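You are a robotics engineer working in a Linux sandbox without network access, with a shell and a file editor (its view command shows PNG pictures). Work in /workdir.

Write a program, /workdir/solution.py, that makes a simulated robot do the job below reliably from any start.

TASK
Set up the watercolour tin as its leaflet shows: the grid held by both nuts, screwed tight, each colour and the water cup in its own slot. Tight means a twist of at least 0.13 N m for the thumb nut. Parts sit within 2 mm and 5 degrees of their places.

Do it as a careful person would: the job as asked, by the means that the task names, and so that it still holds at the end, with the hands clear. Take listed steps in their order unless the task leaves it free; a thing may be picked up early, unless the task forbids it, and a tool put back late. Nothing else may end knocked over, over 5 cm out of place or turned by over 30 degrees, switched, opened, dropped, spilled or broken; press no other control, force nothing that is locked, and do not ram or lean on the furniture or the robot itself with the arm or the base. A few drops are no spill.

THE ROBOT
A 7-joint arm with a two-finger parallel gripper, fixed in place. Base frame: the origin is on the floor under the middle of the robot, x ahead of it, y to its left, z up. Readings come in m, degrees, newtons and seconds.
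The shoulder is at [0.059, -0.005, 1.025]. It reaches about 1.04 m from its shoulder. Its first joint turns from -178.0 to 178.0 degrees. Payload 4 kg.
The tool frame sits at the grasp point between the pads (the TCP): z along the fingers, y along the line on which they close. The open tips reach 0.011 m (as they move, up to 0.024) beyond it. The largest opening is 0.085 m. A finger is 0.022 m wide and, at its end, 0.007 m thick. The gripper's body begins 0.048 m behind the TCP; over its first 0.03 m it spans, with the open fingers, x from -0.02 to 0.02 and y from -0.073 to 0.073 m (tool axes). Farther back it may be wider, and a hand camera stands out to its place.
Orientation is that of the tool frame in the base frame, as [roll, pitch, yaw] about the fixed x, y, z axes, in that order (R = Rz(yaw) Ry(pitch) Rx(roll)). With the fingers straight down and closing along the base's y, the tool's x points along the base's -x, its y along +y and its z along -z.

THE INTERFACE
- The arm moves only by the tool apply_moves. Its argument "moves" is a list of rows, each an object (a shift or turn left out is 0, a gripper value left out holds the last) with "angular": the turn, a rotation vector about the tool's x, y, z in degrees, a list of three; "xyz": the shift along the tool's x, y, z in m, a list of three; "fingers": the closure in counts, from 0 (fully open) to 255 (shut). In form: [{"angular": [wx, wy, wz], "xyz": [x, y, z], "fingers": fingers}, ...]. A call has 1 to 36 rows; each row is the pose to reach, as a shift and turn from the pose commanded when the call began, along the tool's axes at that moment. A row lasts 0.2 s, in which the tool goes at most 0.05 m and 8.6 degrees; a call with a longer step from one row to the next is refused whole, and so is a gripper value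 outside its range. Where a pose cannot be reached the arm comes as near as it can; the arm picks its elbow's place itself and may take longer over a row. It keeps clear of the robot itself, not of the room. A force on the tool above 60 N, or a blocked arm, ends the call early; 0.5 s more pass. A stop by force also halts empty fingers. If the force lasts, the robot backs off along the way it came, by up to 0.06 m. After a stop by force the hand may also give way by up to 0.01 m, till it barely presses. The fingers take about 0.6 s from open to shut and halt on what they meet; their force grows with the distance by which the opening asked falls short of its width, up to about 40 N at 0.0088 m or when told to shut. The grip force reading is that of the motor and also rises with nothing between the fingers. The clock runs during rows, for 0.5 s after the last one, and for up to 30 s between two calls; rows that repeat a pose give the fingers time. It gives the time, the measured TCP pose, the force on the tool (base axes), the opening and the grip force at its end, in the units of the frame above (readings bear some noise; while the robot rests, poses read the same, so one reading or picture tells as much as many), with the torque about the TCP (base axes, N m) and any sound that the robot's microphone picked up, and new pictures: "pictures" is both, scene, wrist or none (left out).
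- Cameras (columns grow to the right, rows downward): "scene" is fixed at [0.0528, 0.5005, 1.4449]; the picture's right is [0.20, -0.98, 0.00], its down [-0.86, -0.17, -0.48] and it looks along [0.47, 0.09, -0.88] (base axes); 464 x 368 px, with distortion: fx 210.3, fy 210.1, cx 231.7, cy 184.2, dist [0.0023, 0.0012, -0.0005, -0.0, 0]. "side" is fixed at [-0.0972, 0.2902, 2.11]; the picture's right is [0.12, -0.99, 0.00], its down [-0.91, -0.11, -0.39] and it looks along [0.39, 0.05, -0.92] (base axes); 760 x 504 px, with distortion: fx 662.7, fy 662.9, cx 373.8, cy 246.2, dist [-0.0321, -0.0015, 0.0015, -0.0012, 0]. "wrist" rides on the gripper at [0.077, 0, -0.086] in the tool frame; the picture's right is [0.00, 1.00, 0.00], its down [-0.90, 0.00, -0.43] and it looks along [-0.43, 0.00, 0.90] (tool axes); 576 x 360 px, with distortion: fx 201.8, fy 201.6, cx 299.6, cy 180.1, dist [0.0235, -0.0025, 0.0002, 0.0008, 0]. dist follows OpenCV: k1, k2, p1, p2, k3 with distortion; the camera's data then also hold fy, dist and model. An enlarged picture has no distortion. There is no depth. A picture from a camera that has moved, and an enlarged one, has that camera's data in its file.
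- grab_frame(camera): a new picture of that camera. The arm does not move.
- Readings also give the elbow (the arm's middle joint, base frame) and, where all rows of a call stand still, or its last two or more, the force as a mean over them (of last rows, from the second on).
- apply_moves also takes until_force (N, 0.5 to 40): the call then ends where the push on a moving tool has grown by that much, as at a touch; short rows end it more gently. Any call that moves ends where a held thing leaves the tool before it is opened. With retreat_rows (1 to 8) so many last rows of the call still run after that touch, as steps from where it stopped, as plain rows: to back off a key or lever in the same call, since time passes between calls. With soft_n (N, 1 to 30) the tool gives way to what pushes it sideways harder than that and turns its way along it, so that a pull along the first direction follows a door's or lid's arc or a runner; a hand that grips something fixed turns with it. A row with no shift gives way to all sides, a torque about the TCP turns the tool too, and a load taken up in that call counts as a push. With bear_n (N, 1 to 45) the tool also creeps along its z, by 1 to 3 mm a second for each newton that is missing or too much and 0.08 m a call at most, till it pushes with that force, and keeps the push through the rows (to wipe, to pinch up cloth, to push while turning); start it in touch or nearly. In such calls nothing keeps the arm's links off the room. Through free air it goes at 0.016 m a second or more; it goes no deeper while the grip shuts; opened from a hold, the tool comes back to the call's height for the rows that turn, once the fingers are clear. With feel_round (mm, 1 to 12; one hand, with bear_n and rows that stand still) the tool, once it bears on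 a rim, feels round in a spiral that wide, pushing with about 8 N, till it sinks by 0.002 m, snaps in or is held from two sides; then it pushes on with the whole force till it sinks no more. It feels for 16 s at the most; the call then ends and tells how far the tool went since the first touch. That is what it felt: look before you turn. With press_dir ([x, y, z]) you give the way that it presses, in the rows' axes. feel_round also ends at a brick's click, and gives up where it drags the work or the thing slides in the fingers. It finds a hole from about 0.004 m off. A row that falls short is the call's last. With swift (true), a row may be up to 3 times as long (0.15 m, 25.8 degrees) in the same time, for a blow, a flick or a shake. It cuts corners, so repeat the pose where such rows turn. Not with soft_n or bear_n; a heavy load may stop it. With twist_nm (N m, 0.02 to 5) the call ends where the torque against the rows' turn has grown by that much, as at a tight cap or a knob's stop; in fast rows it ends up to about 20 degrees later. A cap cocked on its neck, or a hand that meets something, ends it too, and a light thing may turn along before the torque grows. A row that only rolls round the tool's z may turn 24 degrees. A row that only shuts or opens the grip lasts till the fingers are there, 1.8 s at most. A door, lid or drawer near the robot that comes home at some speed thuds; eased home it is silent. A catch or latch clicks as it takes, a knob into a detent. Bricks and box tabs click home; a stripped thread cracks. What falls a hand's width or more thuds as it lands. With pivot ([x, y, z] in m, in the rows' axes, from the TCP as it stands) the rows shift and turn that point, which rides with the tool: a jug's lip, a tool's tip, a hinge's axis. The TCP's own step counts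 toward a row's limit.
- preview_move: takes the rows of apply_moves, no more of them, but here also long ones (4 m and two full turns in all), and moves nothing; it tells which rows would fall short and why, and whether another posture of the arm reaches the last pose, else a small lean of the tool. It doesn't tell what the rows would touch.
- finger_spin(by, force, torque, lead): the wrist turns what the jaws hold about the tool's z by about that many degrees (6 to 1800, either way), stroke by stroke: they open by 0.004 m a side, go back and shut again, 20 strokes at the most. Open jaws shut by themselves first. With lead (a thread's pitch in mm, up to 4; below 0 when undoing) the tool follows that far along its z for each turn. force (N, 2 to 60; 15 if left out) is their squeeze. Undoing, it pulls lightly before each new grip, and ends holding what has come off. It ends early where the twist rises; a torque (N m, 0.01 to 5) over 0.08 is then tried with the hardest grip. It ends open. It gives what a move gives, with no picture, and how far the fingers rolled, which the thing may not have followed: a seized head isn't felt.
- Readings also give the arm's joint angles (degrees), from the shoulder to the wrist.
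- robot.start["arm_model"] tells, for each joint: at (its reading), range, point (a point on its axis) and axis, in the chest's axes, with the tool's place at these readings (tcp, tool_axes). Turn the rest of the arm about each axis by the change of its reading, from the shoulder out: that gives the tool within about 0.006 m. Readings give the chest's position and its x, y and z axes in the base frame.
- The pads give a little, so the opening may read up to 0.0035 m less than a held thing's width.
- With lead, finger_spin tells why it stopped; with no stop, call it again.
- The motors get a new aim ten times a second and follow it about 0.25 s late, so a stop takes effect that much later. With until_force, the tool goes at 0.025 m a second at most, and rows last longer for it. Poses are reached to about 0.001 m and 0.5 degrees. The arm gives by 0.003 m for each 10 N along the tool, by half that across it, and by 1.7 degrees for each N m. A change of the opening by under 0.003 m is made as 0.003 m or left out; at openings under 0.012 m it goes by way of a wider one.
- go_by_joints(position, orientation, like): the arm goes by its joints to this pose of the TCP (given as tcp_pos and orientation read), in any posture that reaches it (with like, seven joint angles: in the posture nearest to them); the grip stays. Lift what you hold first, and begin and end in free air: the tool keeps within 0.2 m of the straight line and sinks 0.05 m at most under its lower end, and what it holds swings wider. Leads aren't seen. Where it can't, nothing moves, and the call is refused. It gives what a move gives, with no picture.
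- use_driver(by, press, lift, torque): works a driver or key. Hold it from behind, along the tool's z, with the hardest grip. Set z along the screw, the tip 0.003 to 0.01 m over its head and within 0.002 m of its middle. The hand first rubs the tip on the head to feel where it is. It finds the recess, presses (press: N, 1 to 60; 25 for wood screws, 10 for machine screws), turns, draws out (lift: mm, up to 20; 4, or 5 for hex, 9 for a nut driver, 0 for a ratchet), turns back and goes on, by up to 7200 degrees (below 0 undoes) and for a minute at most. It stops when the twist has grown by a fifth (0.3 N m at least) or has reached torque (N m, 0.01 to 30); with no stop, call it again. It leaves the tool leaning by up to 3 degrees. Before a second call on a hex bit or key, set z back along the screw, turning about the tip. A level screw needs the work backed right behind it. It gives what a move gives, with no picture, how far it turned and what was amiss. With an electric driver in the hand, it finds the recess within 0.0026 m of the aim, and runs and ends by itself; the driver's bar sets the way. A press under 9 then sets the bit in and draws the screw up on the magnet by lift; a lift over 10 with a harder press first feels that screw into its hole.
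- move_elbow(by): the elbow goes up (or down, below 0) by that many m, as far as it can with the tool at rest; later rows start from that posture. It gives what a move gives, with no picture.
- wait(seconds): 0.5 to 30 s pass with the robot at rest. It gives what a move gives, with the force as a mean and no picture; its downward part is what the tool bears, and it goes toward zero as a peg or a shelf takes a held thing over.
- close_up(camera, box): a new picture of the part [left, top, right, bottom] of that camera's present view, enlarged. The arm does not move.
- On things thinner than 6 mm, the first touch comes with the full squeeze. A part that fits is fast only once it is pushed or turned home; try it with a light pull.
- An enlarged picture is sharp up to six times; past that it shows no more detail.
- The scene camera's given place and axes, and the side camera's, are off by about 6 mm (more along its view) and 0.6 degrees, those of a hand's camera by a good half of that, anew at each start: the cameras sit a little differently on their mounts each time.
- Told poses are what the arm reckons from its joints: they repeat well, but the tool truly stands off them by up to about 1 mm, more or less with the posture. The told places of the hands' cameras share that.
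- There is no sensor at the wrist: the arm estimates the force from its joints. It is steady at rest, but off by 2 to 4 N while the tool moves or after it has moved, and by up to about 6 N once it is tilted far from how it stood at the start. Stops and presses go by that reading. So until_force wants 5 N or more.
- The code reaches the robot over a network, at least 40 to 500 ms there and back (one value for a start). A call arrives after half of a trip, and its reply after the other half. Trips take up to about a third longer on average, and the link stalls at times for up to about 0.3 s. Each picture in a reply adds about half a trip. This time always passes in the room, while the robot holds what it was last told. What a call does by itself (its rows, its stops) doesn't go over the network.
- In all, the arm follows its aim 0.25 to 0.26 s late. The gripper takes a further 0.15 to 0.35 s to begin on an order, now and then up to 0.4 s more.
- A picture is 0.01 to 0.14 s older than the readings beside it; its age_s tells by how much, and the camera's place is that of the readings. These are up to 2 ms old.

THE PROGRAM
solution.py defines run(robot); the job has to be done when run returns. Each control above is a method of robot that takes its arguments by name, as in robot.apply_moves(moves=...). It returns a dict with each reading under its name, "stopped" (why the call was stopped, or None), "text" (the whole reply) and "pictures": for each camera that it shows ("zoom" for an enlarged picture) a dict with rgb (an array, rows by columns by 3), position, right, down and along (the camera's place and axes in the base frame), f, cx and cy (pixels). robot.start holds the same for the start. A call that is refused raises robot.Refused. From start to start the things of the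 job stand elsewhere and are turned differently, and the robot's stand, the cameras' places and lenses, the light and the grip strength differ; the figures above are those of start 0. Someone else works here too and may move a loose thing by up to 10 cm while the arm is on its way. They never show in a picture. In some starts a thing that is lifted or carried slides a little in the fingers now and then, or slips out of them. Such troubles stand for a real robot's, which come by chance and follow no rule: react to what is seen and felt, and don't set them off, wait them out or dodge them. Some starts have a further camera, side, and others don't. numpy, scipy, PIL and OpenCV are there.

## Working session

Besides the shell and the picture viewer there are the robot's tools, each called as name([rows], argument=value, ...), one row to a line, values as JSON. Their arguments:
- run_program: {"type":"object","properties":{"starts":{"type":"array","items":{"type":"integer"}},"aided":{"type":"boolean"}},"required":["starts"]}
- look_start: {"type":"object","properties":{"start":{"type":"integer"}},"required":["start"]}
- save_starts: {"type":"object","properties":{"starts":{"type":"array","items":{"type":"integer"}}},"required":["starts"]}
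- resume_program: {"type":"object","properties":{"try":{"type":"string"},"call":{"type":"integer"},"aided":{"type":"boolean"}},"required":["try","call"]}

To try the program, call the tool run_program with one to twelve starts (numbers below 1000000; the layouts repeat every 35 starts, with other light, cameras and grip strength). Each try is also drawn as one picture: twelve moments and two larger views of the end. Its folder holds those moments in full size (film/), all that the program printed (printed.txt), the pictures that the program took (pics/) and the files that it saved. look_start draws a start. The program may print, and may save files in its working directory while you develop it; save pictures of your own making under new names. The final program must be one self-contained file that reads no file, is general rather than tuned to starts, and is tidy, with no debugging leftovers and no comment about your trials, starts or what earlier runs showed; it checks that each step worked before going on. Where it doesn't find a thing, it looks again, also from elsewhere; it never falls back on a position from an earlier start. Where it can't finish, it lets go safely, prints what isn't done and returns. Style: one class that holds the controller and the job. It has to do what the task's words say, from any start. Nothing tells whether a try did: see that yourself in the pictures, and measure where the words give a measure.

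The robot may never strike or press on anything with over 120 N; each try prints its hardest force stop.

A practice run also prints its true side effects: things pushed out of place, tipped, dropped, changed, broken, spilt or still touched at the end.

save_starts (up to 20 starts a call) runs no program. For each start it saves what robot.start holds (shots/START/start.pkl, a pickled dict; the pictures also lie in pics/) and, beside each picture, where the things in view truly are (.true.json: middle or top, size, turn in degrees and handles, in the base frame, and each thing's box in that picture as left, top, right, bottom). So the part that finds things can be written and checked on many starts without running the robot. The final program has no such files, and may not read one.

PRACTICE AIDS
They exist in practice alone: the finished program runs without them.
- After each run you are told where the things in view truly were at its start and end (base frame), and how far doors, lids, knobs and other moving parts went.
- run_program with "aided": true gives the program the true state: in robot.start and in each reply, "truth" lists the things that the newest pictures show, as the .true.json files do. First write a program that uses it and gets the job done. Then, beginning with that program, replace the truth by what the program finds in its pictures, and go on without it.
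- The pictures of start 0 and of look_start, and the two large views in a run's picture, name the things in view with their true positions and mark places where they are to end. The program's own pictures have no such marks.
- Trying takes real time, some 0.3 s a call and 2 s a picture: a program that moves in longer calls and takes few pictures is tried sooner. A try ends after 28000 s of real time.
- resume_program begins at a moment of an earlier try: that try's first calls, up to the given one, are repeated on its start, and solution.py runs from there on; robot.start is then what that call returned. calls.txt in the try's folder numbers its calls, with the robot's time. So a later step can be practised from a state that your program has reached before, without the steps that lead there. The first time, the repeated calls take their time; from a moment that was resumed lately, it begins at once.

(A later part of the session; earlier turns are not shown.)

```bash
cd /workdir; mkdir -p tools view; cat > tools/summ.py <<'E'
import pickle, json, glob, numpy as np, cv2, os
for i in range(35):
    if not os.path.exists(f'shots/{i}'): continue
    s=pickle.load(open(f'shots/{i}/start.pkl','rb'))
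    th={}
    for f in glob.glob(f'shots/{i}/pics/*.true.json'):
        for t in json.load(open(f))['things']:
            th[(t['name'],tuple(t['centre']))]=t
    print(i, list(s['pictures']), s['tcp_pos'], s['orientation'], s['chest position'], s['chest axes'][0], s['joint angles'], len(th))
    for t in th.values():
        if 'paint pan' not in t['name'] or t['tilt']>0: print('     ',t['name'],t['centre'],t['size'],t['yaw'],t['tilt'],t['foot_top_z'])
E
python3 tools/summ.py
```

```text
0 ['scene', 'wrist', 'side'] [0.4261, 0.148, 1.0165] [179.9, 0.1, -180.0] [-0.0001, 0.0, 1.0247] [1.0, 0.0, 0.0] [-15.7, 20.8, -51.4, 95.2, 16.9, 72.1, 140.9] 16
      studio paint tin [0.43, 0.496, 0.749] [0.28, 0.15, 0.018] -44.0 0 [0.74, 0.758]
      pan grid [0.223, 0.709, 0.76] [0.25, 0.122, 0.022] -45.0 0 [0.749, 0.771]
      water cup [0.111, 0.634, 0.763] [0.05, 0.022, 0.028] 41.0 0 [0.749, 0.777]
      green paint pan [0.752, 0.194, 0.753] [0.022, 0.036, 0.017] -142.0 16 [0.74, 0.766]
      thumb nut [0.189, 0.558, 0.756] [0.022, 0.022, 0.014] 82.0 0 [0.749, 0.763]
      thumb nut [0.321, 0.416, 0.747] [0.022, 0.022, 0.014] -171.0 0 [0.74, 0.754]
      pan board [0.624, 0.262, 0.744] [0.24, 0.27, 0.009] -45.0 0 [0.74, 0.749]
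1 ['scene', 'wrist', 'side'] [0.4592, 0.0912, 1.0839] [180.0, 0.0, -180.0] [-0.0001, 0.0001, 1.0248] [1.0, 0.0, 0.0] [-31.5, 27.1, -70.3, 82.5, 25.5, 87.9, 142.4] 16
      studio paint tin [0.475, 0.382, 0.749] [0.28, 0.15, 0.018] -45.0 0 [0.74, 0.758]
      pan grid [0.257, 0.616, 0.76] [0.25, 0.122, 0.022] -45.0 0 [0.749, 0.771]
      water cup [0.071, 0.601, 0.761] [0.05, 0.022, 0.028] -169.0 16 [0.74, 0.782]
      green paint pan [0.82, 0.136, 0.754] [0.022, 0.036, 0.017] -111.0 18 [0.74, 0.769]
      thumb nut [0.135, 0.484, 0.747] [0.022, 0.022, 0.014] 138.0 0 [0.74, 0.754]
      thumb nut [0.31, 0.386, 0.747] [0.022, 0.022, 0.014] -67.0 0 [0.74, 0.754]
      pan board [0.655, 0.155, 0.744] [0.24, 0.27, 0.009] -45.0 0 [0.74, 0.749]
2 ['scene', 'wrist', 'side'] [0.4602, 0.0052, 1.0282] [179.9, 0.0, -180.0] [0.0, 0.0001, 1.0248] [1.0, 0.0, 0.0] [-47.3, 48.7, -98.3, 92.3, 48.2, 94.6, 130.0] 16
      studio paint tin [0.445, 0.418, 0.749] [0.28, 0.15, 0.018] -48.0 0 [0.74, 0.758]
      pan grid [0.217, 0.641, 0.76] [0.25, 0.122, 0.022] -40.0 0 [0.749, 0.771]
      water cup [0.023, 0.584, 0.754] [0.05, 0.022, 0.028] -50.0 0 [0.74, 0.768]
      red paint pan [0.743, 0.104, 0.751] [0.022, 0.036, 0.017] 165.0 90 [0.74, 0.762]
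      thumb nut [0.062, 0.531, 0.747] [0.022, 0.022, 0.014] 70.0 0 [0.74, 0.754]
      thumb nut [0.233, 0.393, 0.747] [0.022, 0.022, 0.014] -94.0 0 [0.74, 0.754]
      pan board [0.624, 0.191, 0.744] [0.24, 0.27, 0.009] -45.0 0 [0.74, 0.749]
3 ['scene', 'wrist', 'side'] [0.5241, 0.1435, 1.0029] [-180.0, 0.0, 180.0] [0.0001, 0.0, 1.0247] [1.0, 0.0, 0.0] [-10.8, 33.8, -48.3, 79.6, 25.2, 77.6, 142.1] 16
      studio paint tin [0.371, 0.479, 0.749] [0.28, 0.15, 0.018] -44.0 0 [0.74, 0.758]
      pan grid [0.152, 0.709, 0.76] [0.25, 0.122, 0.022] -45.0 0 [0.749, 0.771]
      water cup [-0.007, 0.672, 0.762] [0.05, 0.022, 0.028] -134.0 21 [0.74, 0.784]
      thumb nut [0.003, 0.586, 0.747] [0.022, 0.022, 0.014] -65.0 0 [0.74, 0.754]
      thumb nut [0.183, 0.545, 0.756] [0.022, 0.022, 0.014] -103.0 0 [0.749, 0.763]
      pan board [0.553, 0.262, 0.744] [0.24, 0.27, 0.009] -45.0 0 [0.74, 0.749]
4 ['scene', 'wrist', 'side'] [0.2177, 0.4052, 0.9834] [179.9, 0.1, -180.0] [0.0001, -0.0002, 1.0249] [1.0, 0.0, 0.0] [64.9, 20.5, -5.1, 93.2, 2.1, 66.2, 109.4] 16
      studio paint tin [0.372, 0.42, 0.749] [0.28, 0.15, 0.018] -56.0 0 [0.74, 0.758]
      pan grid [0.152, 0.639, 0.76] [0.25, 0.122, 0.022] -45.0 0 [0.749, 0.771]
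      water cup [-0.042, 0.601, 0.751] [0.05, 0.022, 0.028] 126.0 90 [0.74, 0.762]
      orange paint pan [0.65, 0.092, 0.753] [0.022, 0.036, 0.017] -102.0 14 [0.74, 0.767]
      thumb nut [0.039, 0.509, 0.747] [0.022, 0.022, 0.014] 63.0 0 [0.74, 0.754]
      thumb nut [0.164, 0.386, 0.747] [0.022, 0.022, 0.014] 33.0 0 [0.74, 0.754]
      grid board [0.129, 0.615, 0.744] [0.28, 0.2, 0.009] -45.0 0 [0.74, 0.749]
5 ['scene', 'wrist', 'side'] [0.5058, 0.0109, 1.0412] [180.0, 0.0, 180.0] [0.0, 0.0001, 1.0248] [1.0, 0.0, 0.0] [-37.3, 33.2, -66.4, 82.2, 30.3, 84.0, 151.4] 16
      studio paint tin [0.511, 0.346, 0.749] [0.28, 0.15, 0.018] -45.0 0 [0.74, 0.758]
      pan grid [0.296, 0.577, 0.76] [0.25, 0.122, 0.022] -49.0 0 [0.749, 0.771]
      water cup [0.089, 0.545, 0.754] [0.05, 0.022, 0.028] -177.0 0 [0.74, 0.768]
      orange paint pan [0.807, 0.057, 0.754] [0.022, 0.036, 0.017] -89.0 17 [0.74, 0.768]
      purple paint pan [0.543, 0.161, 0.755] [0.022, 0.036, 0.017] 51.0 25 [0.74, 0.771]
      thumb nut [0.21, 0.501, 0.756] [0.022, 0.022, 0.014] -4.0 0 [0.749, 0.763]
      thumb nut [0.331, 0.364, 0.747] [0.022, 0.022, 0.014] 93.0 0 [0.74, 0.754]
      pan board [0.687, 0.127, 0.744] [0.24, 0.27, 0.009] -45.0 0 [0.74, 0.749]
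6 ['scene', 'wrist', 'side'] [0.4878, -0.135, 1.0735] [-180.0, 0.0, -180.0] [0.0, -0.0001, 1.0248] [1.0, 0.0, 0.0] [2.0, 19.9, 29.0, 79.0, -9.6, 83.6, -153.3] 15
      studio paint tin [0.404, 0.382, 0.749] [0.28, 0.15, 0.018] -45.0 0 [0.74, 0.758]
      pan grid [0.187, 0.603, 0.76] [0.25, 0.122, 0.022] -45.0 0 [0.749, 0.771]
      water cup [0.051, 0.5, 0.751] [0.05, 0.022, 0.028] 164.0 90 [0.74, 0.762]
      thumb nut [0.159, 0.363, 0.747] [0.022, 0.022, 0.014] -107.0 0 [0.74, 0.754]
      thumb nut [0.234, 0.351, 0.747] [0.022, 0.022, 0.014] 6.0 0 [0.74, 0.754]
7 ['scene', 'wrist', 'side'] [0.5431, -0.0217, 0.9964] [180.0, 0.1, -180.0] [-0.0001, 0.0001, 1.0248] [1.0, 0.0, 0.0] [24.5, 29.9, 44.1, 83.2, -21.0, 75.3, -158.8] 16
      studio paint tin [0.475, 0.453, 0.749] [0.28, 0.15, 0.018] -45.0 0 [0.74, 0.758]
      pan grid [0.267, 0.678, 0.76] [0.25, 0.122, 0.022] -48.0 0 [0.749, 0.771]
      water cup [0.064, 0.624, 0.754] [0.05, 0.022, 0.028] 96.0 0 [0.74, 0.768]
      thumb nut [0.185, 0.577, 0.756] [0.022, 0.022, 0.014] -129.0 0 [0.749, 0.763]
      thumb nut [0.173, 0.52, 0.747] [0.022, 0.022, 0.014] 71.0 0 [0.74, 0.754]
      pan board [0.659, 0.226, 0.744] [0.24, 0.27, 0.009] -45.0 0 [0.74, 0.749]
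8 ['scene', 'wrist', 'side'] [0.4806, 0.2542, 1.0373] [180.0, 0.1, 180.0] [-0.0, -0.0001, 1.0247] [1.0, 0.0, 0.0] [18.2, 27.4, -21.3, 74.3, 9.7, 80.1, 141.1] 16
      studio paint tin [0.404, 0.453, 0.749] [0.28, 0.15, 0.018] -45.0 0 [0.74, 0.758]
      pan grid [0.183, 0.682, 0.76] [0.25, 0.122, 0.022] -41.0 0 [0.749, 0.771]
      water cup [0.059, 0.592, 0.759] [0.05, 0.022, 0.028] 33.0 13 [0.74, 0.779]
      orange paint pan [0.683, 0.368, 0.751] [0.022, 0.036, 0.017] -101.0 90 [0.74, 0.762]
      blue paint pan [0.5, 0.121, 0.755] [0.022, 0.036, 0.017] -91.0 21 [0.74, 0.77]
      black paint pan [0.767, 0.254, 0.755] [0.022, 0.036, 0.017] -99.0 22 [0.74, 0.77]
      thumb nut [0.16, 0.506, 0.75] [0.022, 0.022, 0.014] -35.0 90 [0.736, 0.765]
      thumb nut [0.255, 0.41, 0.747] [0.022, 0.022, 0.014] 34.0 0 [0.74, 0.754]
      pan board [0.589, 0.236, 0.744] [0.24, 0.27, 0.009] -47.0 0 [0.74, 0.749]
9 ['scene', 'wrist', 'side'] [0.2221, 0.4659, 0.9794] [-180.0, 0.0, 180.0] [0.0001, -0.0, 1.0249] [1.0, 0.0, 0.0] [67.2, 28.3, -5.5, 81.8, 2.8, 70.1, 107.0] 16
      studio paint tin [0.44, 0.417, 0.749] [0.28, 0.15, 0.018] -45.0 0 [0.74, 0.758]
      pan grid [0.236, 0.64, 0.76] [0.25, 0.122, 0.022] -49.0 0 [0.749, 0.771]
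      water cup [0.054, 0.567, 0.754] [0.05, 0.022, 0.028] -63.0 0 [0.74, 0.768]
      yellow paint pan [0.608, 0.371, 0.751] [0.022, 0.036, 0.017] 143.0 90 [0.74, 0.762]
      thumb nut [0.165, 0.59, 0.756] [0.022, 0.022, 0.014] 46.0 0 [0.749, 0.763]
      thumb nut [0.144, 0.462, 0.747] [0.022, 0.022, 0.014] -36.0 0 [0.74, 0.754]
      grid board [0.211, 0.618, 0.744] [0.28, 0.2, 0.009] -49.0 0 [0.74, 0.749]
10 ['scene', 'wrist', 'side'] [0.4426, 0.1203, 1.0248] [179.8, 0.1, 179.9] [0.0001, -0.0001, 1.0248] [1.0, 0.0, 0.0] [-24.1, 23.9, -59.4, 92.9, 21.1, 75.2, 141.4] 16
      studio paint tin [0.511, 0.417, 0.749] [0.28, 0.15, 0.018] -45.0 0 [0.74, 0.758]
      pan grid [0.299, 0.642, 0.76] [0.25, 0.122, 0.022] -44.0 0 [0.749, 0.771]
      water cup [0.176, 0.54, 0.759] [0.05, 0.022, 0.028] -150.0 11 [0.74, 0.777]
      yellow paint pan [0.574, 0.088, 0.753] [0.022, 0.036, 0.017] 110.0 15 [0.74, 0.767]
      orange paint pan [0.507, 0.192, 0.754] [0.022, 0.036, 0.017] 75.0 16 [0.74, 0.768]
      thumb nut [0.271, 0.525, 0.756] [0.022, 0.022, 0.014] 95.0 0 [0.749, 0.763]
      thumb nut [0.35, 0.375, 0.747] [0.022, 0.022, 0.014] 78.0 0 [0.74, 0.754]
      pan board [0.69, 0.187, 0.744] [0.24, 0.27, 0.009] -44.0 0 [0.74, 0.749]
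11 ['scene', 'wrist', 'side'] [0.3172, 0.3584, 1.0089] [179.9, 0.1, -179.9] [-0.0, 0.0001, 1.0247] [1.0, 0.0, 0.0] [53.1, 19.9, -1.4, 89.1, 0.6, 70.8, 125.4] 16
      studio paint tin [0.474, 0.377, 0.749] [0.28, 0.15, 0.018] -50.0 0 [0.74, 0.758]
      pan grid [0.258, 0.603, 0.76] [0.25, 0.122, 0.022] -45.0 0 [0.749, 0.771]
      water cup [0.119, 0.591, 0.763] [0.05, 0.022, 0.028] 73.0 0 [0.749, 0.777]
      thumb nut [0.192, 0.405, 0.747] [0.022, 0.022, 0.014] -164.0 0 [0.74, 0.754]
      thumb nut [0.307, 0.309, 0.747] [0.022, 0.022, 0.014] 39.0 0 [0.74, 0.754]
      grid board [0.235, 0.58, 0.744] [0.28, 0.2, 0.009] -45.0 0 [0.74, 0.749]
12 ['scene', 'wrist', 'side'] [0.1369, 0.4391, 0.9845] [-180.0, 0.0, 180.0] [-0.0, 0.0, 1.0248] [1.0, 0.0, 0.0] [76.4, 21.9, -5.1, 90.9, 2.1, 67.2, 98.2] 16
      studio paint tin [0.372, 0.413, 0.749] [0.28, 0.15, 0.018] -43.0 0 [0.74, 0.758]
      pan grid [0.152, 0.639, 0.76] [0.25, 0.122, 0.022] -45.0 0 [0.749, 0.771]
      water cup [-0.036, 0.591, 0.754] [0.05, 0.022, 0.028] 116.0 0 [0.74, 0.768]
      orange paint pan [0.479, 0.058, 0.754] [0.022, 0.036, 0.017] -31.0 19 [0.74, 0.769]
      thumb nut [0.034, 0.521, 0.747] [0.022, 0.022, 0.014] -85.0 0 [0.74, 0.754]
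      thumb nut [0.123, 0.416, 0.747] [0.022, 0.022, 0.014] -64.0 0 [0.74, 0.754]
      grid board [0.129, 0.615, 0.744] [0.28, 0.2, 0.009] -45.0 0 [0.74, 0.749]
13 ['scene', 'wrist', 'side'] [0.4435, 0.1844, 1.0464] [-179.9, -0.1, 180.0] [0.0, 0.0, 1.0249] [1.0, 0.0, 0.0] [-0.7, 20.6, -37.5, 85.7, 12.7, 78.1, 142.3] 16
      studio paint tin [0.433, 0.418, 0.749] [0.28, 0.15, 0.018] -49.0 0 [0.74, 0.758]
      pan grid [0.223, 0.643, 0.76] [0.25, 0.122, 0.022] -44.0 0 [0.749, 0.771]
      water cup [0.065, 0.559, 0.751] [0.05, 0.022, 0.028] 148.0 90 [0.74, 0.762]
      thumb nut [0.196, 0.453, 0.747] [0.022, 0.022, 0.014] -46.0 0 [0.74, 0.754]
      thumb nut [0.248, 0.384, 0.747] [0.022, 0.022, 0.014] 165.0 0 [0.74, 0.754]
      pan board [0.624, 0.191, 0.744] [0.24, 0.27, 0.009] -45.0 0 [0.74, 0.749]
14 ['scene', 'wrist', 'side'] [0.3073, 0.3426, 1.0537] [180.0, -0.2, -180.0] [0.0001, -0.0001, 1.0248] [1.0, 0.0, 0.0] [52.6, 16.0, -1.8, 86.1, 0.4, 78.0, 125.6] 16
      studio paint tin [0.369, 0.346, 0.749] [0.28, 0.15, 0.018] -45.0 0 [0.74, 0.758]
      pan grid [0.157, 0.579, 0.76] [0.25, 0.122, 0.022] -48.0 0 [0.749, 0.771]
      water cup [-0.039, 0.584, 0.761] [0.05, 0.022, 0.028] 27.0 17 [0.74, 0.783]
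      thumb nut [0.044, 0.455, 0.747] [0.022, 0.022, 0.014] 143.0 0 [0.74, 0.754]
      thumb nut [0.192, 0.368, 0.747] [0.022, 0.022, 0.014] 63.0 0 [0.74, 0.754]
      watercolour tin leaflet [0.556, 0.559, 0.873] [0.42, 0.193, 0.265] -44.0 0 [0.74, 1.005]
15 ['scene', 'wrist', 'side'] [0.3547, 0.303, 1.0062] [179.9, -0.1, 179.9] [0.0001, 0.0003, 1.0248] [1.0, 0.0, 0.0] [44.9, 17.7, -0.8, 92.8, 0.1, 69.5, 134.2] 16
      studio paint tin [0.44, 0.346, 0.749] [0.28, 0.15, 0.018] -45.0 0 [0.74, 0.758]
      pan grid [0.223, 0.568, 0.76] [0.25, 0.122, 0.022] -45.0 0 [0.749, 0.771]
      water cup [0.036, 0.631, 0.754] [0.05, 0.022, 0.028] -111.0 0 [0.74, 0.768]
      orange paint pan [0.686, -0.015, 0.752] [0.022, 0.036, 0.017] 169.0 28 [0.74, 0.765]
      thumb nut [0.111, 0.438, 0.747] [0.022, 0.022, 0.014] -60.0 0 [0.74, 0.754]
      thumb nut [0.269, 0.357, 0.747] [0.022, 0.022, 0.014] 107.0 0 [0.74, 0.754]
      grid board [0.199, 0.544, 0.744] [0.28, 0.2, 0.009] -45.0 0 [0.74, 0.749]
16 ['scene', 'wrist', 'side'] [0.4244, 0.339, 0.991] [-180.0, 0.0, 180.0] [0.0001, -0.0, 1.0247] [1.0, 0.0, 0.0] [42.4, 28.2, -0.7, 79.5, 0.3, 72.4, 136.9] 16
      studio paint tin [0.475, 0.311, 0.749] [0.28, 0.15, 0.018] -45.0 0 [0.74, 0.758]
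      pan grid [0.263, 0.539, 0.76] [0.25, 0.122, 0.022] -42.0 0 [0.749, 0.771]
      water cup [0.099, 0.548, 0.763] [0.05, 0.022, 0.028] 75.0 0 [0.749, 0.777]
      orange paint pan [0.48, 0.108, 0.751] [0.022, 0.036, 0.017] -87.0 90 [0.74, 0.762]
      red paint pan [0.796, 0.018, 0.751] [0.022, 0.036, 0.017] -32.0 90 [0.74, 0.762]
      thumb nut [0.146, 0.4, 0.747] [0.022, 0.022, 0.014] 68.0 0 [0.74, 0.754]
      thumb nut [0.265, 0.322, 0.747] [0.022, 0.022, 0.014] 127.0 0 [0.74, 0.754]
      watercolour tin leaflet [0.654, 0.482, 0.873] [0.42, 0.193, 0.265] -42.0 0 [0.74, 1.005]
17 ['scene', 'wrist', 'side'] [0.2319, 0.3972, 1.0623] [179.9, 0.1, -180.0] [0.0001, -0.0, 1.0248] [1.0, 0.0, 0.0] [65.7, 17.0, -0.9, 83.1, 0.3, 79.8, 113.3] 16
      studio paint tin [0.44, 0.346, 0.749] [0.28, 0.15, 0.018] -45.0 0 [0.74, 0.758]
      pan grid [0.225, 0.572, 0.76] [0.25, 0.122, 0.022] -42.0 0 [0.749, 0.771]
      water cup [0.029, 0.524, 0.754] [0.05, 0.022, 0.028] 128.0 0 [0.74, 0.768]
      thumb nut [0.173, 0.421, 0.75] [0.022, 0.022, 0.014] -38.0 90 [0.736, 0.765]
      thumb nut [0.306, 0.26, 0.747] [0.022, 0.022, 0.014] 141.0 0 [0.74, 0.754]
      grid board [0.202, 0.547, 0.744] [0.28, 0.2, 0.009] -42.0 0 [0.74, 0.749]
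18 ['scene', 'wrist', 'side'] [0.4703, 0.273, 1.0408] [-180.0, 0.1, -180.0] [-0.0, 0.0002, 1.025] [1.0, 0.0, 0.0] [23.2, 26.9, -17.0, 73.6, 7.7, 80.5, 140.2] 16
      studio paint tin [0.437, 0.416, 0.749] [0.28, 0.15, 0.018] -48.0 0 [0.74, 0.758]
      pan grid [0.223, 0.639, 0.76] [0.25, 0.122, 0.022] -45.0 0 [0.749, 0.771]
      water cup [0.083, 0.522, 0.754] [0.05, 0.022, 0.028] 29.0 0 [0.74, 0.768]
      red paint pan [0.455, 0.21, 0.754] [0.022, 0.036, 0.017] 7.0 17 [0.74, 0.768]
      green paint pan [0.493, 0.099, 0.751] [0.022, 0.036, 0.017] -149.0 90 [0.74, 0.762]
      thumb nut [0.182, 0.519, 0.756] [0.022, 0.022, 0.014] -50.0 0 [0.749, 0.763]
      thumb nut [0.149, 0.475, 0.747] [0.022, 0.022, 0.014] -132.0 0 [0.74, 0.754]
      pan board [0.624, 0.191, 0.744] [0.24, 0.27, 0.009] -45.0 0 [0.74, 0.749]
19 ['scene', 'wrist', 'side'] [0.472, 0.1448, 1.0621] [-180.0, 0.0, -180.0] [0.0, -0.0, 1.0248] [1.0, 0.0, 0.0] [-11.8, 23.9, -47.4, 81.2, 17.6, 82.4, 144.5] 16
      studio paint tin [0.369, 0.488, 0.749] [0.28, 0.15, 0.018] -45.0 0 [0.74, 0.758]
      pan grid [0.159, 0.703, 0.76] [0.25, 0.122, 0.022] -46.0 0 [0.749, 0.771]
      water cup [-0.011, 0.614, 0.754] [0.05, 0.022, 0.028] -83.0 0 [0.74, 0.768]
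      orange paint pan [0.488, 0.11, 0.753] [0.022, 0.036, 0.017] -104.0 36 [0.74, 0.766]
      thumb nut [0.075, 0.63, 0.756] [0.022, 0.022, 0.014] 143.0 0 [0.749, 0.763]
      thumb nut [0.233, 0.438, 0.747] [0.022, 0.022, 0.014] 45.0 0 [0.74, 0.754]
      pan board [0.549, 0.261, 0.744] [0.24, 0.27, 0.009] -44.0 0 [0.74, 0.749]
20 ['scene', 'wrist', 'side'] [0.4896, 0.0763, 1.008] [179.9, 0.1, -180.0] [-0.0001, -0.0, 1.0249] [1.0, 0.0, 0.0] [-24.3, 28.0, -52.6, 88.8, 22.8, 74.5, 148.8] 16
      studio paint tin [0.397, 0.384, 0.749] [0.28, 0.15, 0.018] -41.0 0 [0.74, 0.758]
      pan grid [0.187, 0.603, 0.76] [0.25, 0.122, 0.022] -45.0 0 [0.749, 0.771]
      water cup [0.002, 0.634, 0.76] [0.05, 0.022, 0.028] -172.0 16 [0.74, 0.78]
      yellow paint pan [0.757, 0.14, 0.754] [0.022, 0.036, 0.017] -84.0 20 [0.74, 0.769]
      pink paint pan [0.489, 0.05, 0.754] [0.022, 0.036, 0.017] 86.0 20 [0.74, 0.769]
      green paint pan [0.72, 0.094, 0.751] [0.022, 0.036, 0.017] -26.0 90 [0.74, 0.762]
      thumb nut [0.071, 0.578, 0.756] [0.022, 0.022, 0.014] -158.0 0 [0.749, 0.763]
      thumb nut [0.107, 0.485, 0.752] [0.022, 0.022, 0.014] 146.0 38 [0.738, 0.766]
      pan board [0.588, 0.156, 0.744] [0.24, 0.27, 0.009] -45.0 0 [0.74, 0.749]
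21 ['scene', 'wrist', 'side'] [0.4721, 0.1875, 1.0191] [180.0, -0.1, -179.9] [-0.0, -0.0, 1.0249] [1.0, 0.0, 0.0] [-2.5, 26.5, -41.4, 84.3, 17.6, 75.9, 139.9] 16
      studio paint tin [0.298, 0.417, 0.749] [0.28, 0.15, 0.018] -45.0 0 [0.74, 0.758]
      pan grid [0.081, 0.639, 0.76] [0.25, 0.122, 0.022] -45.0 0 [0.749, 0.771]
      water cup [-0.103, 0.596, 0.751] [0.05, 0.022, 0.028] -37.0 90 [0.74, 0.762]
      green paint pan [0.569, 0.099, 0.755] [0.022, 0.036, 0.017] -163.0 22 [0.74, 0.771]
      thumb nut [-0.026, 0.476, 0.747] [0.022, 0.022, 0.014] 34.0 0 [0.74, 0.754]
      thumb nut [0.177, 0.34, 0.747] [0.022, 0.022, 0.014] -162.0 0 [0.74, 0.754]
      pan board [0.482, 0.191, 0.744] [0.24, 0.27, 0.009] -45.0 0 [0.74, 0.749]
22 ['scene', 'wrist', 'side'] [0.3258, 0.4032, 1.0038] [-180.0, 0.1, -180.0] [-0.0001, 0.0, 1.0247] [1.0, 0.0, 0.0] [57.0, 25.6, 0.9, 81.3, -0.3, 73.1, 123.8] 16
      studio paint tin [0.334, 0.453, 0.749] [0.28, 0.15, 0.018] -45.0 0 [0.74, 0.758]
      pan grid [0.117, 0.674, 0.76] [0.25, 0.122, 0.022] -45.0 0 [0.749, 0.771]
      water cup [-0.055, 0.784, 0.754] [0.05, 0.022, 0.028] -39.0 0 [0.74, 0.768]
      yellow paint pan [0.467, 0.083, 0.755] [0.022, 0.036, 0.017] -1.0 20 [0.74, 0.77]
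      thumb nut [-0.064, 0.622, 0.747] [0.022, 0.022, 0.014] -48.0 0 [0.74, 0.754]
      thumb nut [0.041, 0.531, 0.747] [0.022, 0.022, 0.014] -37.0 0 [0.74, 0.754]
      watercolour tin leaflet [0.527, 0.652, 0.873] [0.42, 0.193, 0.265] -43.0 0 [0.74, 1.005]
23 ['scene', 'wrist', 'side'] [0.1443, 0.4366, 1.0692] [180.0, 0.0, 179.9] [-0.0002, 0.0002, 1.0248] [1.0, 0.0, 0.0] [81.8, 18.4, 4.2, 79.8, -1.3, 81.8, 102.3] 16
      studio paint tin [0.404, 0.381, 0.749] [0.28, 0.15, 0.018] -47.0 0 [0.74, 0.758]
      pan grid [0.187, 0.603, 0.76] [0.25, 0.122, 0.022] -45.0 0 [0.749, 0.771]
      water cup [0.027, 0.593, 0.763] [0.05, 0.022, 0.028] 12.0 0 [0.749, 0.777]
      blue paint pan [0.397, 0.154, 0.752] [0.022, 0.036, 0.017] -10.0 27 [0.74, 0.765]
      thumb nut [0.129, 0.416, 0.747] [0.022, 0.022, 0.014] 90.0 0 [0.74, 0.754]
      thumb nut [0.194, 0.346, 0.747] [0.022, 0.022, 0.014] -142.0 0 [0.74, 0.754]
      grid board [0.164, 0.58, 0.744] [0.28, 0.2, 0.009] -45.0 0 [0.74, 0.749]
24 ['scene', 'wrist', 'side'] [0.4602, 0.0056, 1.0268] [179.9, 0.0, 179.9] [0.0001, -0.0001, 1.0247] [1.0, 0.0, 0.0] [-47.3, 48.7, -98.2, 92.5, 48.2, 94.4, 129.9] 16
      studio paint tin [0.404, 0.311, 0.749] [0.28, 0.15, 0.018] -45.0 0 [0.74, 0.758]
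      pan grid [0.196, 0.531, 0.76] [0.25, 0.122, 0.022] -50.0 0 [0.749, 0.771]
      water cup [0.018, 0.48, 0.751] [0.05, 0.022, 0.028] -68.0 90 [0.74, 0.762]
      yellow paint pan [0.725, 0.039, 0.755] [0.022, 0.036, 0.017] -156.0 20 [0.74, 0.77]
      thumb nut [0.16, 0.313, 0.747] [0.022, 0.022, 0.014] -98.0 0 [0.74, 0.754]
      thumb nut [0.222, 0.296, 0.747] [0.022, 0.022, 0.014] -16.0 0 [0.74, 0.754]
      pan board [0.588, 0.085, 0.744] [0.24, 0.27, 0.009] -45.0 0 [0.74, 0.749]
25 ['scene', 'wrist', 'side'] [0.1405, 0.4908, 0.9862] [180.0, 0.0, 180.0] [-0.0001, -0.0001, 1.0247] [1.0, 0.0, 0.0] [79.5, 28.3, -1.6, 80.2, 0.8, 71.5, 98.8] 16
      studio paint tin [0.306, 0.407, 0.749] [0.28, 0.15, 0.018] -44.0 0 [0.74, 0.758]
      pan grid [0.085, 0.649, 0.76] [0.25, 0.122, 0.022] -46.0 0 [0.749, 0.771]
      water cup [-0.065, 0.621, 0.763] [0.05, 0.022, 0.028] 120.0 0 [0.749, 0.777]
      blue paint pan [0.467, -0.013, 0.751] [0.022, 0.036, 0.017] 178.0 90 [0.74, 0.762]
      thumb nut [0.03, 0.465, 0.747] [0.022, 0.022, 0.014] -23.0 0 [0.74, 0.754]
      thumb nut [0.164, 0.307, 0.747] [0.022, 0.022, 0.014] -38.0 0 [0.74, 0.754]
      grid board [0.062, 0.626, 0.744] [0.28, 0.2, 0.009] -46.0 0 [0.74, 0.749]
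26 ['scene', 'wrist', 'side'] [0.4661, 0.0835, 1.0429] [-180.0, 0.0, -180.0] [-0.0001, 0.0001, 1.0248] [1.0, 0.0, 0.0] [-29.4, 26.3, -62.2, 87.8, 23.5, 80.1, 145.6] 16
      studio paint tin [0.513, 0.418, 0.749] [0.28, 0.15, 0.018] -41.0 0 [0.74, 0.758]
      pan grid [0.291, 0.648, 0.76] [0.25, 0.122, 0.022] -48.0 0 [0.749, 0.771]
      water cup [0.173, 0.558, 0.76] [0.05, 0.022, 0.028] 15.0 14 [0.74, 0.78]
      thumb nut [0.224, 0.532, 0.756] [0.022, 0.022, 0.014] 165.0 0 [0.749, 0.763]
      thumb nut [0.257, 0.42, 0.747] [0.022, 0.022, 0.014] -6.0 0 [0.74, 0.754]
      pan board [0.694, 0.191, 0.744] [0.24, 0.27, 0.009] -45.0 0 [0.74, 0.749]
27 ['scene', 'wrist', 'side'] [0.4509, -0.225, 1.0633] [180.0, 0.0, -180.0] [-0.0001, -0.0002, 1.0247] [1.0, 0.0, 0.0] [-5.7, 21.3, 36.5, 80.3, -12.6, 82.5, -138.1] 15
      studio paint tin [0.404, 0.311, 0.749] [0.28, 0.15, 0.018] -45.0 0 [0.74, 0.758]
      pan grid [0.187, 0.532, 0.76] [0.25, 0.122, 0.022] -45.0 0 [0.749, 0.771]
      water cup [0.037, 0.482, 0.761] [0.05, 0.022, 0.028] -135.0 18 [0.74, 0.782]
      pink paint pan [0.601, -0.104, 0.751] [0.022, 0.036, 0.017] 129.0 90 [0.74, 0.762]
      purple paint pan [0.681, 0.191, 0.756] [0.022, 0.036, 0.017] 106.0 23 [0.74, 0.772]
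      thumb nut [0.154, 0.414, 0.756] [0.022, 0.022, 0.014] 86.0 0 [0.749, 0.763]
      thumb nut [0.154, 0.326, 0.747] [0.022, 0.022, 0.014] 79.0 0 [0.74, 0.754]
28 ['scene', 'wrist', 'side'] [0.4675, -0.1353, 1.0294] [180.0, 0.0, -180.0] [0.0001, -0.0001, 1.0246] [1.0, 0.0, 0.0] [15.7, 21.5, 49.2, 89.7, -16.6, 76.5, -144.6] 16
      studio paint tin [0.475, 0.311, 0.749] [0.28, 0.15, 0.018] -45.0 0 [0.74, 0.758]
      pan grid [0.265, 0.526, 0.76] [0.25, 0.122, 0.022] -48.0 0 [0.749, 0.771]
      water cup [0.094, 0.658, 0.754] [0.05, 0.022, 0.028] 110.0 0 [0.74, 0.768]
      green paint pan [0.56, 0.179, 0.751] [0.022, 0.036, 0.017] 55.0 90 [0.74, 0.762]
      thumb nut [0.118, 0.463, 0.75] [0.022, 0.022, 0.014] -45.0 90 [0.736, 0.765]
      thumb nut [0.254, 0.293, 0.747] [0.022, 0.022, 0.014] -130.0 0 [0.74, 0.754]
      pan board [0.659, 0.085, 0.744] [0.24, 0.27, 0.009] -45.0 0 [0.74, 0.749]
29 ['scene', 'wrist', 'side'] [0.4588, -0.0355, 1.0546] [-180.0, 0.1, 179.9] [0.0001, 0.0002, 1.0248] [1.0, 0.0004, 0.0] [121.8, -44.1, 80.7, 91.8, 43.6, 95.1, 140.2] 16
      studio paint tin [0.508, 0.188, 0.749] [0.28, 0.15, 0.018] -93.0 0 [0.74, 0.758]
      pan grid [0.518, 0.503, 0.76] [0.25, 0.122, 0.022] -88.0 0 [0.749, 0.771]
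      water cup [0.377, 0.598, 0.762] [0.05, 0.022, 0.028] -166.0 20 [0.74, 0.784]
      orange paint pan [0.398, 0.027, 0.754] [0.022, 0.036, 0.017] 2.0 19 [0.74, 0.767]
      thumb nut [0.343, 0.462, 0.747] [0.022, 0.022, 0.014] -97.0 0 [0.74, 0.754]
      thumb nut [0.342, 0.368, 0.747] [0.022, 0.022, 0.014] -150.0 0 [0.74, 0.754]
      pan board [0.476, -0.106, 0.744] [0.24, 0.27, 0.009] -90.0 0 [0.74, 0.749]
30 ['scene', 'wrist', 'side'] [0.265, 0.4315, 0.9815] [180.0, 0.0, 180.0] [-0.0001, 0.0, 1.025] [1.0, 0.0, 0.0] [64.3, 26.0, -0.1, 85.0, 0.1, 69.1, 115.5] 16
      studio paint tin [0.334, 0.453, 0.749] [0.28, 0.15, 0.018] -45.0 0 [0.74, 0.758]
      pan grid [0.121, 0.673, 0.76] [0.25, 0.122, 0.022] -41.0 0 [0.749, 0.771]
      water cup [-0.034, 0.663, 0.763] [0.05, 0.022, 0.028] 143.0 0 [0.749, 0.777]
      red paint pan [0.518, 0.045, 0.755] [0.022, 0.036, 0.017] 176.0 22 [0.74, 0.77]
      thumb nut [-0.018, 0.566, 0.747] [0.022, 0.022, 0.014] 49.0 0 [0.74, 0.754]
      thumb nut [0.145, 0.47, 0.747] [0.022, 0.022, 0.014] -131.0 0 [0.74, 0.754]
      watercolour tin leaflet [0.517, 0.623, 0.873] [0.42, 0.193, 0.265] -41.0 0 [0.74, 1.005]
31 ['scene', 'wrist', 'side'] [0.4554, 0.2681, 1.0696] [180.0, 0.0, 180.0] [0.0001, 0.0001, 1.0248] [1.0, 0.0, 0.0] [23.5, 24.2, -17.0, 72.4, 6.9, 84.3, 140.3] 16
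      studio paint tin [0.443, 0.342, 0.749] [0.28, 0.15, 0.018] -50.0 0 [0.74, 0.758]
      pan grid [0.219, 0.569, 0.76] [0.25, 0.122, 0.022] -52.0 0 [0.749, 0.771]
      water cup [0.061, 0.533, 0.76] [0.05, 0.022, 0.028] -131.0 15 [0.74, 0.78]
      thumb nut [0.139, 0.391, 0.747] [0.022, 0.022, 0.014] -142.0 0 [0.74, 0.754]
      thumb nut [0.302, 0.3, 0.747] [0.022, 0.022, 0.014] -59.0 0 [0.74, 0.754]
      pan board [0.624, 0.12, 0.744] [0.24, 0.27, 0.009] -45.0 0 [0.74, 0.749]
32 ['scene', 'wrist', 'side'] [0.4791, 0.2569, 0.9978] [180.0, 0.0, -180.0] [0.0001, 0.0, 1.0249] [1.0, 0.0, 0.0] [17.8, 28.9, -22.1, 79.5, 10.9, 73.6, 139.6] 16
      studio paint tin [0.29, 0.498, 0.749] [0.28, 0.15, 0.018] -45.0 0 [0.74, 0.758]
      pan grid [0.079, 0.72, 0.76] [0.25, 0.122, 0.022] -47.0 0 [0.749, 0.771]
      water cup [-0.106, 0.659, 0.754] [0.05, 0.022, 0.028] -9.0 0 [0.74, 0.768]
      black paint pan [0.32, 0.302, 0.751] [0.022, 0.036, 0.017] -52.0 90 [0.74, 0.762]
      thumb nut [-0.054, 0.617, 0.747] [0.022, 0.022, 0.014] 72.0 0 [0.74, 0.754]
      thumb nut [0.112, 0.486, 0.747] [0.022, 0.022, 0.014] -9.0 0 [0.74, 0.754]
      pan board [0.482, 0.262, 0.744] [0.24, 0.27, 0.009] -45.0 0 [0.74, 0.749]
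33 ['scene', 'wrist', 'side'] [0.5366, -0.0838, 0.9784] [179.9, 0.0, -179.9] [0.0001, -0.0002, 1.0249] [1.0, 0.0, 0.0] [17.5, 31.1, 44.8, 85.2, -22.4, 72.9, -150.1] 16
      studio paint tin [0.404, 0.382, 0.749] [0.28, 0.15, 0.018] -45.0 0 [0.74, 0.758]
      pan grid [0.187, 0.603, 0.76] [0.25, 0.122, 0.022] -45.0 0 [0.749, 0.771]
      water cup [-0.004, 0.549, 0.754] [0.05, 0.022, 0.028] -34.0 0 [0.74, 0.768]
      red paint pan [0.658, 0.039, 0.754] [0.022, 0.036, 0.017] 8.0 18 [0.74, 0.769]
      purple paint pan [0.495, 0.048, 0.755] [0.022, 0.036, 0.017] 123.0 23 [0.74, 0.771]
      thumb nut [0.112, 0.535, 0.756] [0.022, 0.022, 0.014] -53.0 0 [0.749, 0.763]
      thumb nut [0.123, 0.448, 0.747] [0.022, 0.022, 0.014] 59.0 0 [0.74, 0.754]
      pan board [0.588, 0.156, 0.744] [0.24, 0.27, 0.009] -45.0 0 [0.74, 0.749]
34 ['scene', 'wrist', 'side'] [0.1501, 0.4345, 1.0524] [180.0, 0.0, 180.0] [-0.0, 0.0001, 1.0246] [1.0, 0.0, 0.0] [75.7, 18.9, -3.4, 82.4, 1.1, 78.8, 100.8] 16
      studio paint tin [0.404, 0.382, 0.749] [0.28, 0.15, 0.018] -45.0 0 [0.74, 0.758]
      pan grid [0.191, 0.607, 0.76] [0.25, 0.122, 0.022] -47.0 0 [0.749, 0.771]
      water cup [0.004, 0.701, 0.754] [0.05, 0.022, 0.028] 96.0 0 [0.74, 0.768]
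      red paint pan [0.441, 0.193, 0.754] [0.022, 0.036, 0.017] 78.0 19 [0.74, 0.769]
      thumb nut [0.064, 0.477, 0.747] [0.022, 0.022, 0.014] 144.0 0 [0.74, 0.754]
      thumb nut [0.216, 0.37, 0.747] [0.022, 0.022, 0.014] 140.0 0 [0.74, 0.754]
      grid board [0.167, 0.585, 0.744] [0.28, 0.2, 0.009] -47.0 0 [0.74, 0.749]
```

```bash
cd /workdir; cat > tools/mont.py <<'E'
import sys, cv2, numpy as np
def montage(ims, cols, out, labels=None):
    h=max(i.shape[0] for i in ims); w=max(i.shape[1] for i in ims)
    rows=(len(ims)+cols-1)//cols
    M=np.zeros((rows*h,cols*w,3),np.uint8)
    for k,i in enumerate(ims):
        i=i.copy()
        if i.ndim==2: i=cv2.cvtColor(i,cv2.COLOR_GRAY2BGR)
        if labels: cv2.putText(i,str(labels[k]),(3,14),0,0.5,(0,255,255),1)
        M[(k//cols)*h:(k//cols)*h+i.shape[0],(k%cols)*w:(k%cols)*w+i.shape[1]]=i
    cv2.imwrite(out,M)
if __name__=='__main__':
    out,cols,sc=sys.argv[1],int(sys.argv[2]),float(sys.argv[3])
    fs=sys.argv[4:]
    montage([cv2.resize(cv2.imread(f),None,fx=sc,fy=sc,interpolation=cv2.INTER_AREA if sc<1 else cv2.INTER_CUBIC) for f in fs],cols,out,[f[-22:] for f in fs])
E
python3 tools/mont.py view/m1.png 4 1 $(for i in 2 4 6 8 9 14 16 22 25 27 29 32; do echo shots/$i/pics/000_scene.png; done)
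cat > solution.py <<'E'
import numpy as np
def run(robot):
    r=robot.close_up(camera='side', box=[120,10,360,260])
    print(r['text'])
    print({k:(v.shape if k=='rgb' else v) for k,v in r['pictures']['zoom'].items()})
    r=robot.close_up(camera='scene', box=[150,40,290,180])
    print({k:(v.shape if k=='rgb' else v) for k,v in r['pictures']['zoom'].items()})
    r=robot.close_up(camera='side', box=[120,270,290,430])
    r=robot.close_up(camera='side', box=[230,190,390,330])
    r=robot.close_up(camera='side', box=[330,120,490,280])
    r=robot.close_up(camera='side', box=[240,30,340,130])
    r=robot.close_up(camera='side', box=[190,140,290,240])
    r=robot.close_up(camera='side', box=[260,90,340,170])
    r=robot.close_up(camera='side', box=[140,100,240,200])
    print(r['text'])
    print(dir(robot))
E
```

```text
(no output)
```

View /workdir/view/m1.png

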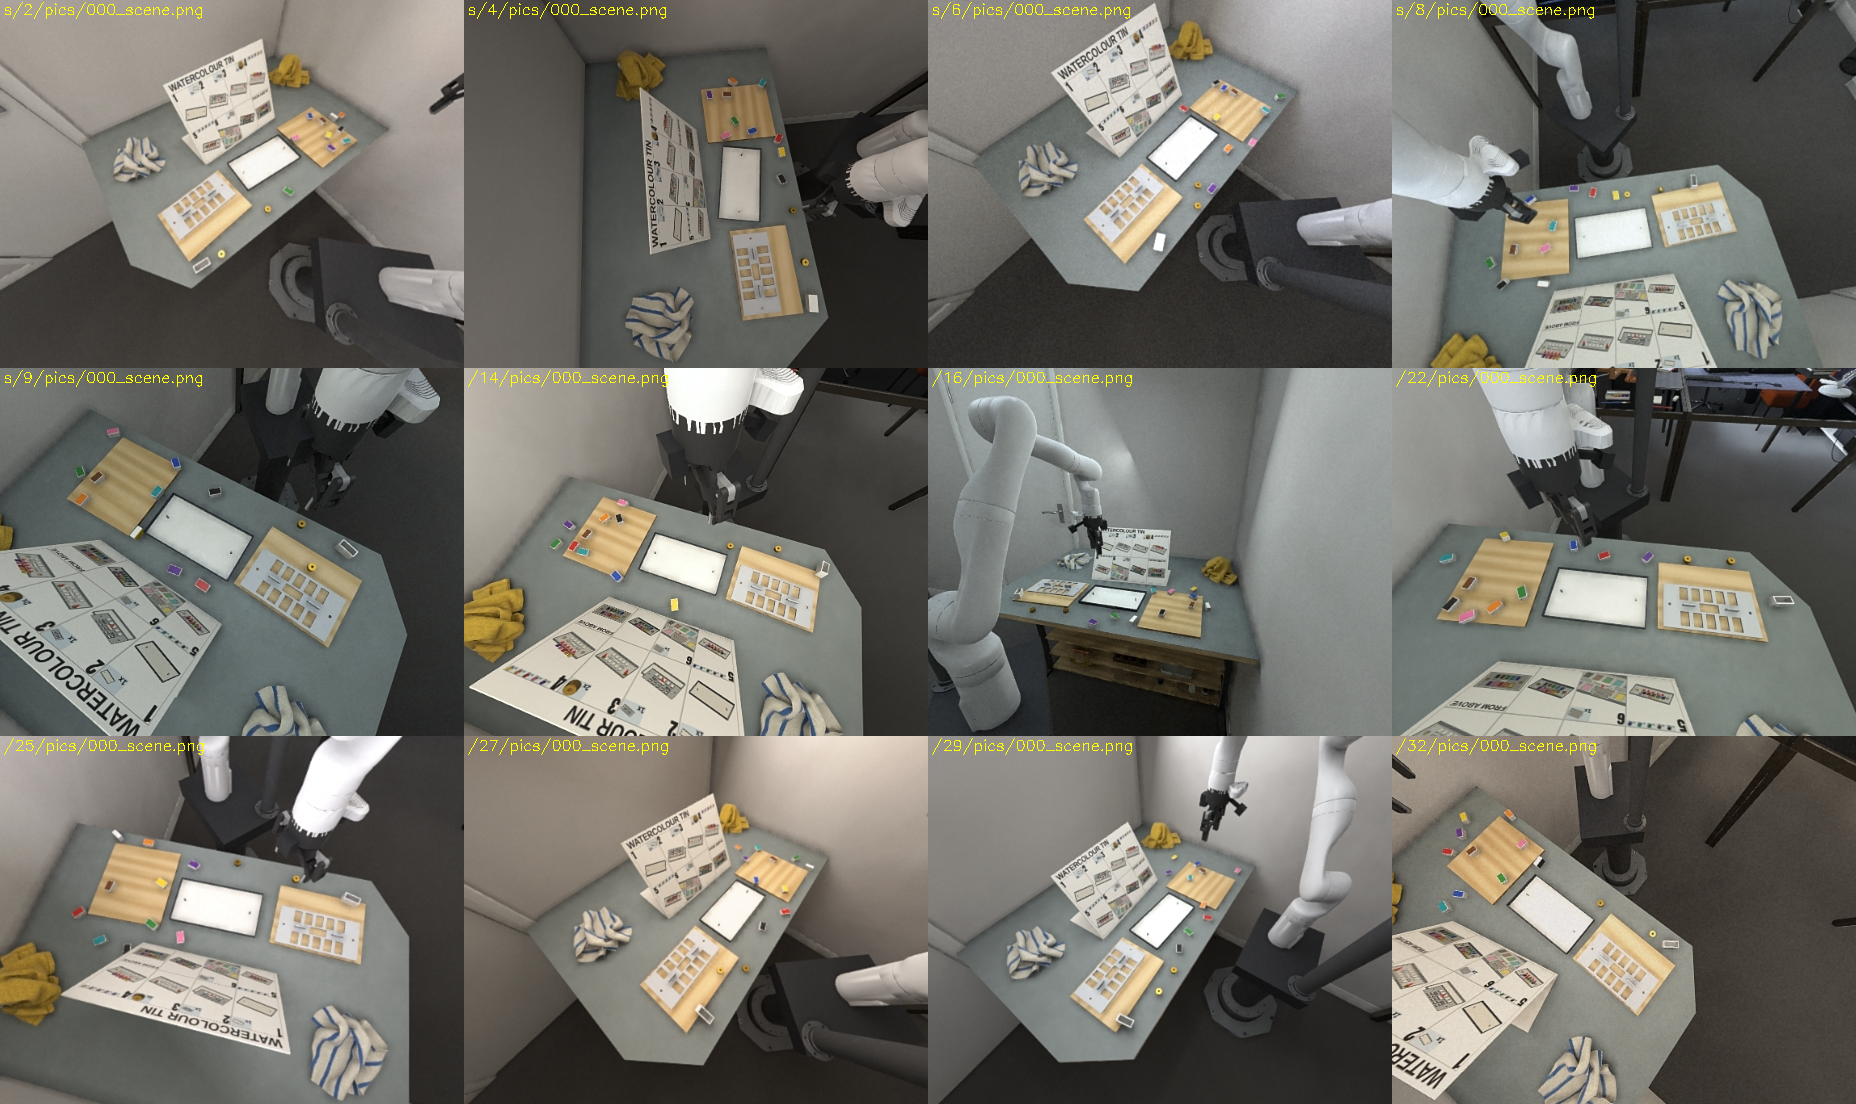

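run_program(starts=[0], aided=true)

```text
start 0: the program ran to its end; ended at 3 s after 9 calls; force stops 0; side effects: none; picture: runs/004_start0/film.png
truly, at the start (base frame, m): studio paint tin middle [0.43, 0.496, 0.749], turned -44.0 degrees; pan grid middle [0.223, 0.709, 0.76], turned -45.0 degrees; water cup middle [0.111, 0.634, 0.763], turned 41.0 degrees; yellow paint pan middle [0.697, 0.349, 0.757], turned 175.0 degrees; orange paint pan middle [0.442, 0.323, 0.748], turned -59.0 degrees; red paint pan middle [0.636, 0.429, 0.757], turned 42.0 degrees; pink paint pan middle [0.636, 0.184, 0.757], turned 102.0 degrees; purple paint pan middle [0.682, 0.285, 0.757], turned 7.0 degrees; blue paint pan middle [0.526, 0.286, 0.757], turned -156.0 degrees; teal paint pan middle [0.495, 0.162, 0.748], turned -130.0 degrees; green paint pan middle [0.752, 0.194, 0.753], turned -142.0 degrees; brown paint pan middle [0.7, 0.232, 0.757], turned -53.0 degrees; black paint pan middle [0.569, 0.37, 0.757], turned -176.0 degrees; thumb nut middle [0.189, 0.558, 0.756], turned 82.0 degrees; thumb nut middle [0.321, 0.416, 0.747], turned -171.0 degrees; pan board middle [0.624, 0.262, 0.744], turned -45.0 degrees
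truly, at the end (base frame, m): studio paint tin middle [0.43, 0.496, 0.749], turned -44.0 degrees; pan grid middle [0.223, 0.709, 0.76], turned -45.0 degrees; water cup middle [0.111, 0.634, 0.763], turned 41.0 degrees; yellow paint pan middle [0.697, 0.349, 0.757], turned 175.0 degrees; orange paint pan middle [0.442, 0.323, 0.748], turned -59.0 degrees; red paint pan middle [0.636, 0.429, 0.757], turned 42.0 degrees; pink paint pan middle [0.636, 0.184, 0.757], turned 102.0 degrees; purple paint pan middle [0.682, 0.285, 0.757], turned 7.0 degrees; blue paint pan middle [0.526, 0.286, 0.757], turned -156.0 degrees; teal paint pan middle [0.495, 0.162, 0.748], turned -130.0 degrees; green paint pan middle [0.752, 0.194, 0.753], turned -142.0 degrees; brown paint pan middle [0.7, 0.232, 0.757], turned -53.0 degrees; black paint pan middle [0.569, 0.37, 0.757], turned -176.0 degrees; thumb nut middle [0.189, 0.558, 0.756], turned 82.0 degrees; thumb nut middle [0.321, 0.416, 0.747], turned -171.0 degrees; pan board middle [0.624, 0.262, 0.744], turned -45.0 degrees
2.00 times; it has an f, cx and cy of its own
{'position': array([-0.0972,  0.2902,  2.11  ]), 'right': array([ 0.1227, -0.9924,  0.    ]), 'down': array([-0.9133, -0.1129, -0.3913]), 'along': array([ 0.3884,  0.048 , -0.9202]), 'f': 1324.6, 'cx': 649.4, 'cy': 476.8, 'age_s': 0.099, 'rgb': (505, 760, 3)}
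{'position': array([0.0528, 0.5005, 1.4449]), 'right': array([ 0.1968, -0.9805,  0.    ]), 'down': array([-0.8626, -0.1731, -0.4754]), 'along': array([ 0.4661,  0.0935, -0.8798]), 'f': 562.5, 'cx': 263.2, 'cy': 384.9, 'age_s': 0.067, 'rgb': (374, 464, 3)}
5.00 times; it has an f, cx and cy of its own
['Refused', '__class__', '__delattr__', '__dict__', '__dir__', '__doc__', '__eq__', '__firstlineno__', '__format__', '__ge__', '__getattr__', '__getattribute__', '__getstate__', '__gt__', '__hash__', '__init__', '__init_subclass__', '__le__', '__lt__', '__module__', '__ne__', '__new__', '__reduce__', '__reduce_ex__', '__repr__', '__setattr__', '__sizeof__', '__static_attributes__', '__str__', '__subclasshook__', '__weakref__', '_answer', '_n', 'start']
```

```bash
cd /workdir; ls -R runs/004_start0; cat runs/004_start0/calls.txt; python3 tools/mont.py view/m1.png 2 1.2 runs/004_start0/pics/00[1678]*zoom.png;  python3 tools/mont.py view/m2.png 2 1.2 runs/004_start0/pics/00[3459]*zoom.png
```

```text
runs/004_start0:
calls.txt
film
film.png
pics
printed.txt
solution.py

runs/004_start0/film:
00_0s.png
01_0s.png
02_0s.png
03_0s.png
04_0s.png
05_0s.png
06_3s.png
07_3s.png
08_3s.png
09_3s.png
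10_3s.png
11_3s.png

runs/004_start0/pics:
000_scene.json
000_scene.png
000_side.json
000_side.png
000_wrist.json
000_wrist.png
001_zoom.json
001_zoom.png
002_zoom.json
002_zoom.png
003_zoom.json
003_zoom.png
004_zoom.json
004_zoom.png
005_zoom.json
005_zoom.png
006_zoom.json
006_zoom.png
007_zoom.json
007_zoom.png
008_zoom.json
008_zoom.png
009_zoom.json
009_zoom.png
1 0.2 s close_up
2 0.5 s close_up
3 0.7 s close_up
4 1.0 s close_up
5 1.3 s close_up
6 1.6 s close_up
7 1.9 s close_up
8 2.2 s close_up
9 2.5 s close_up
```

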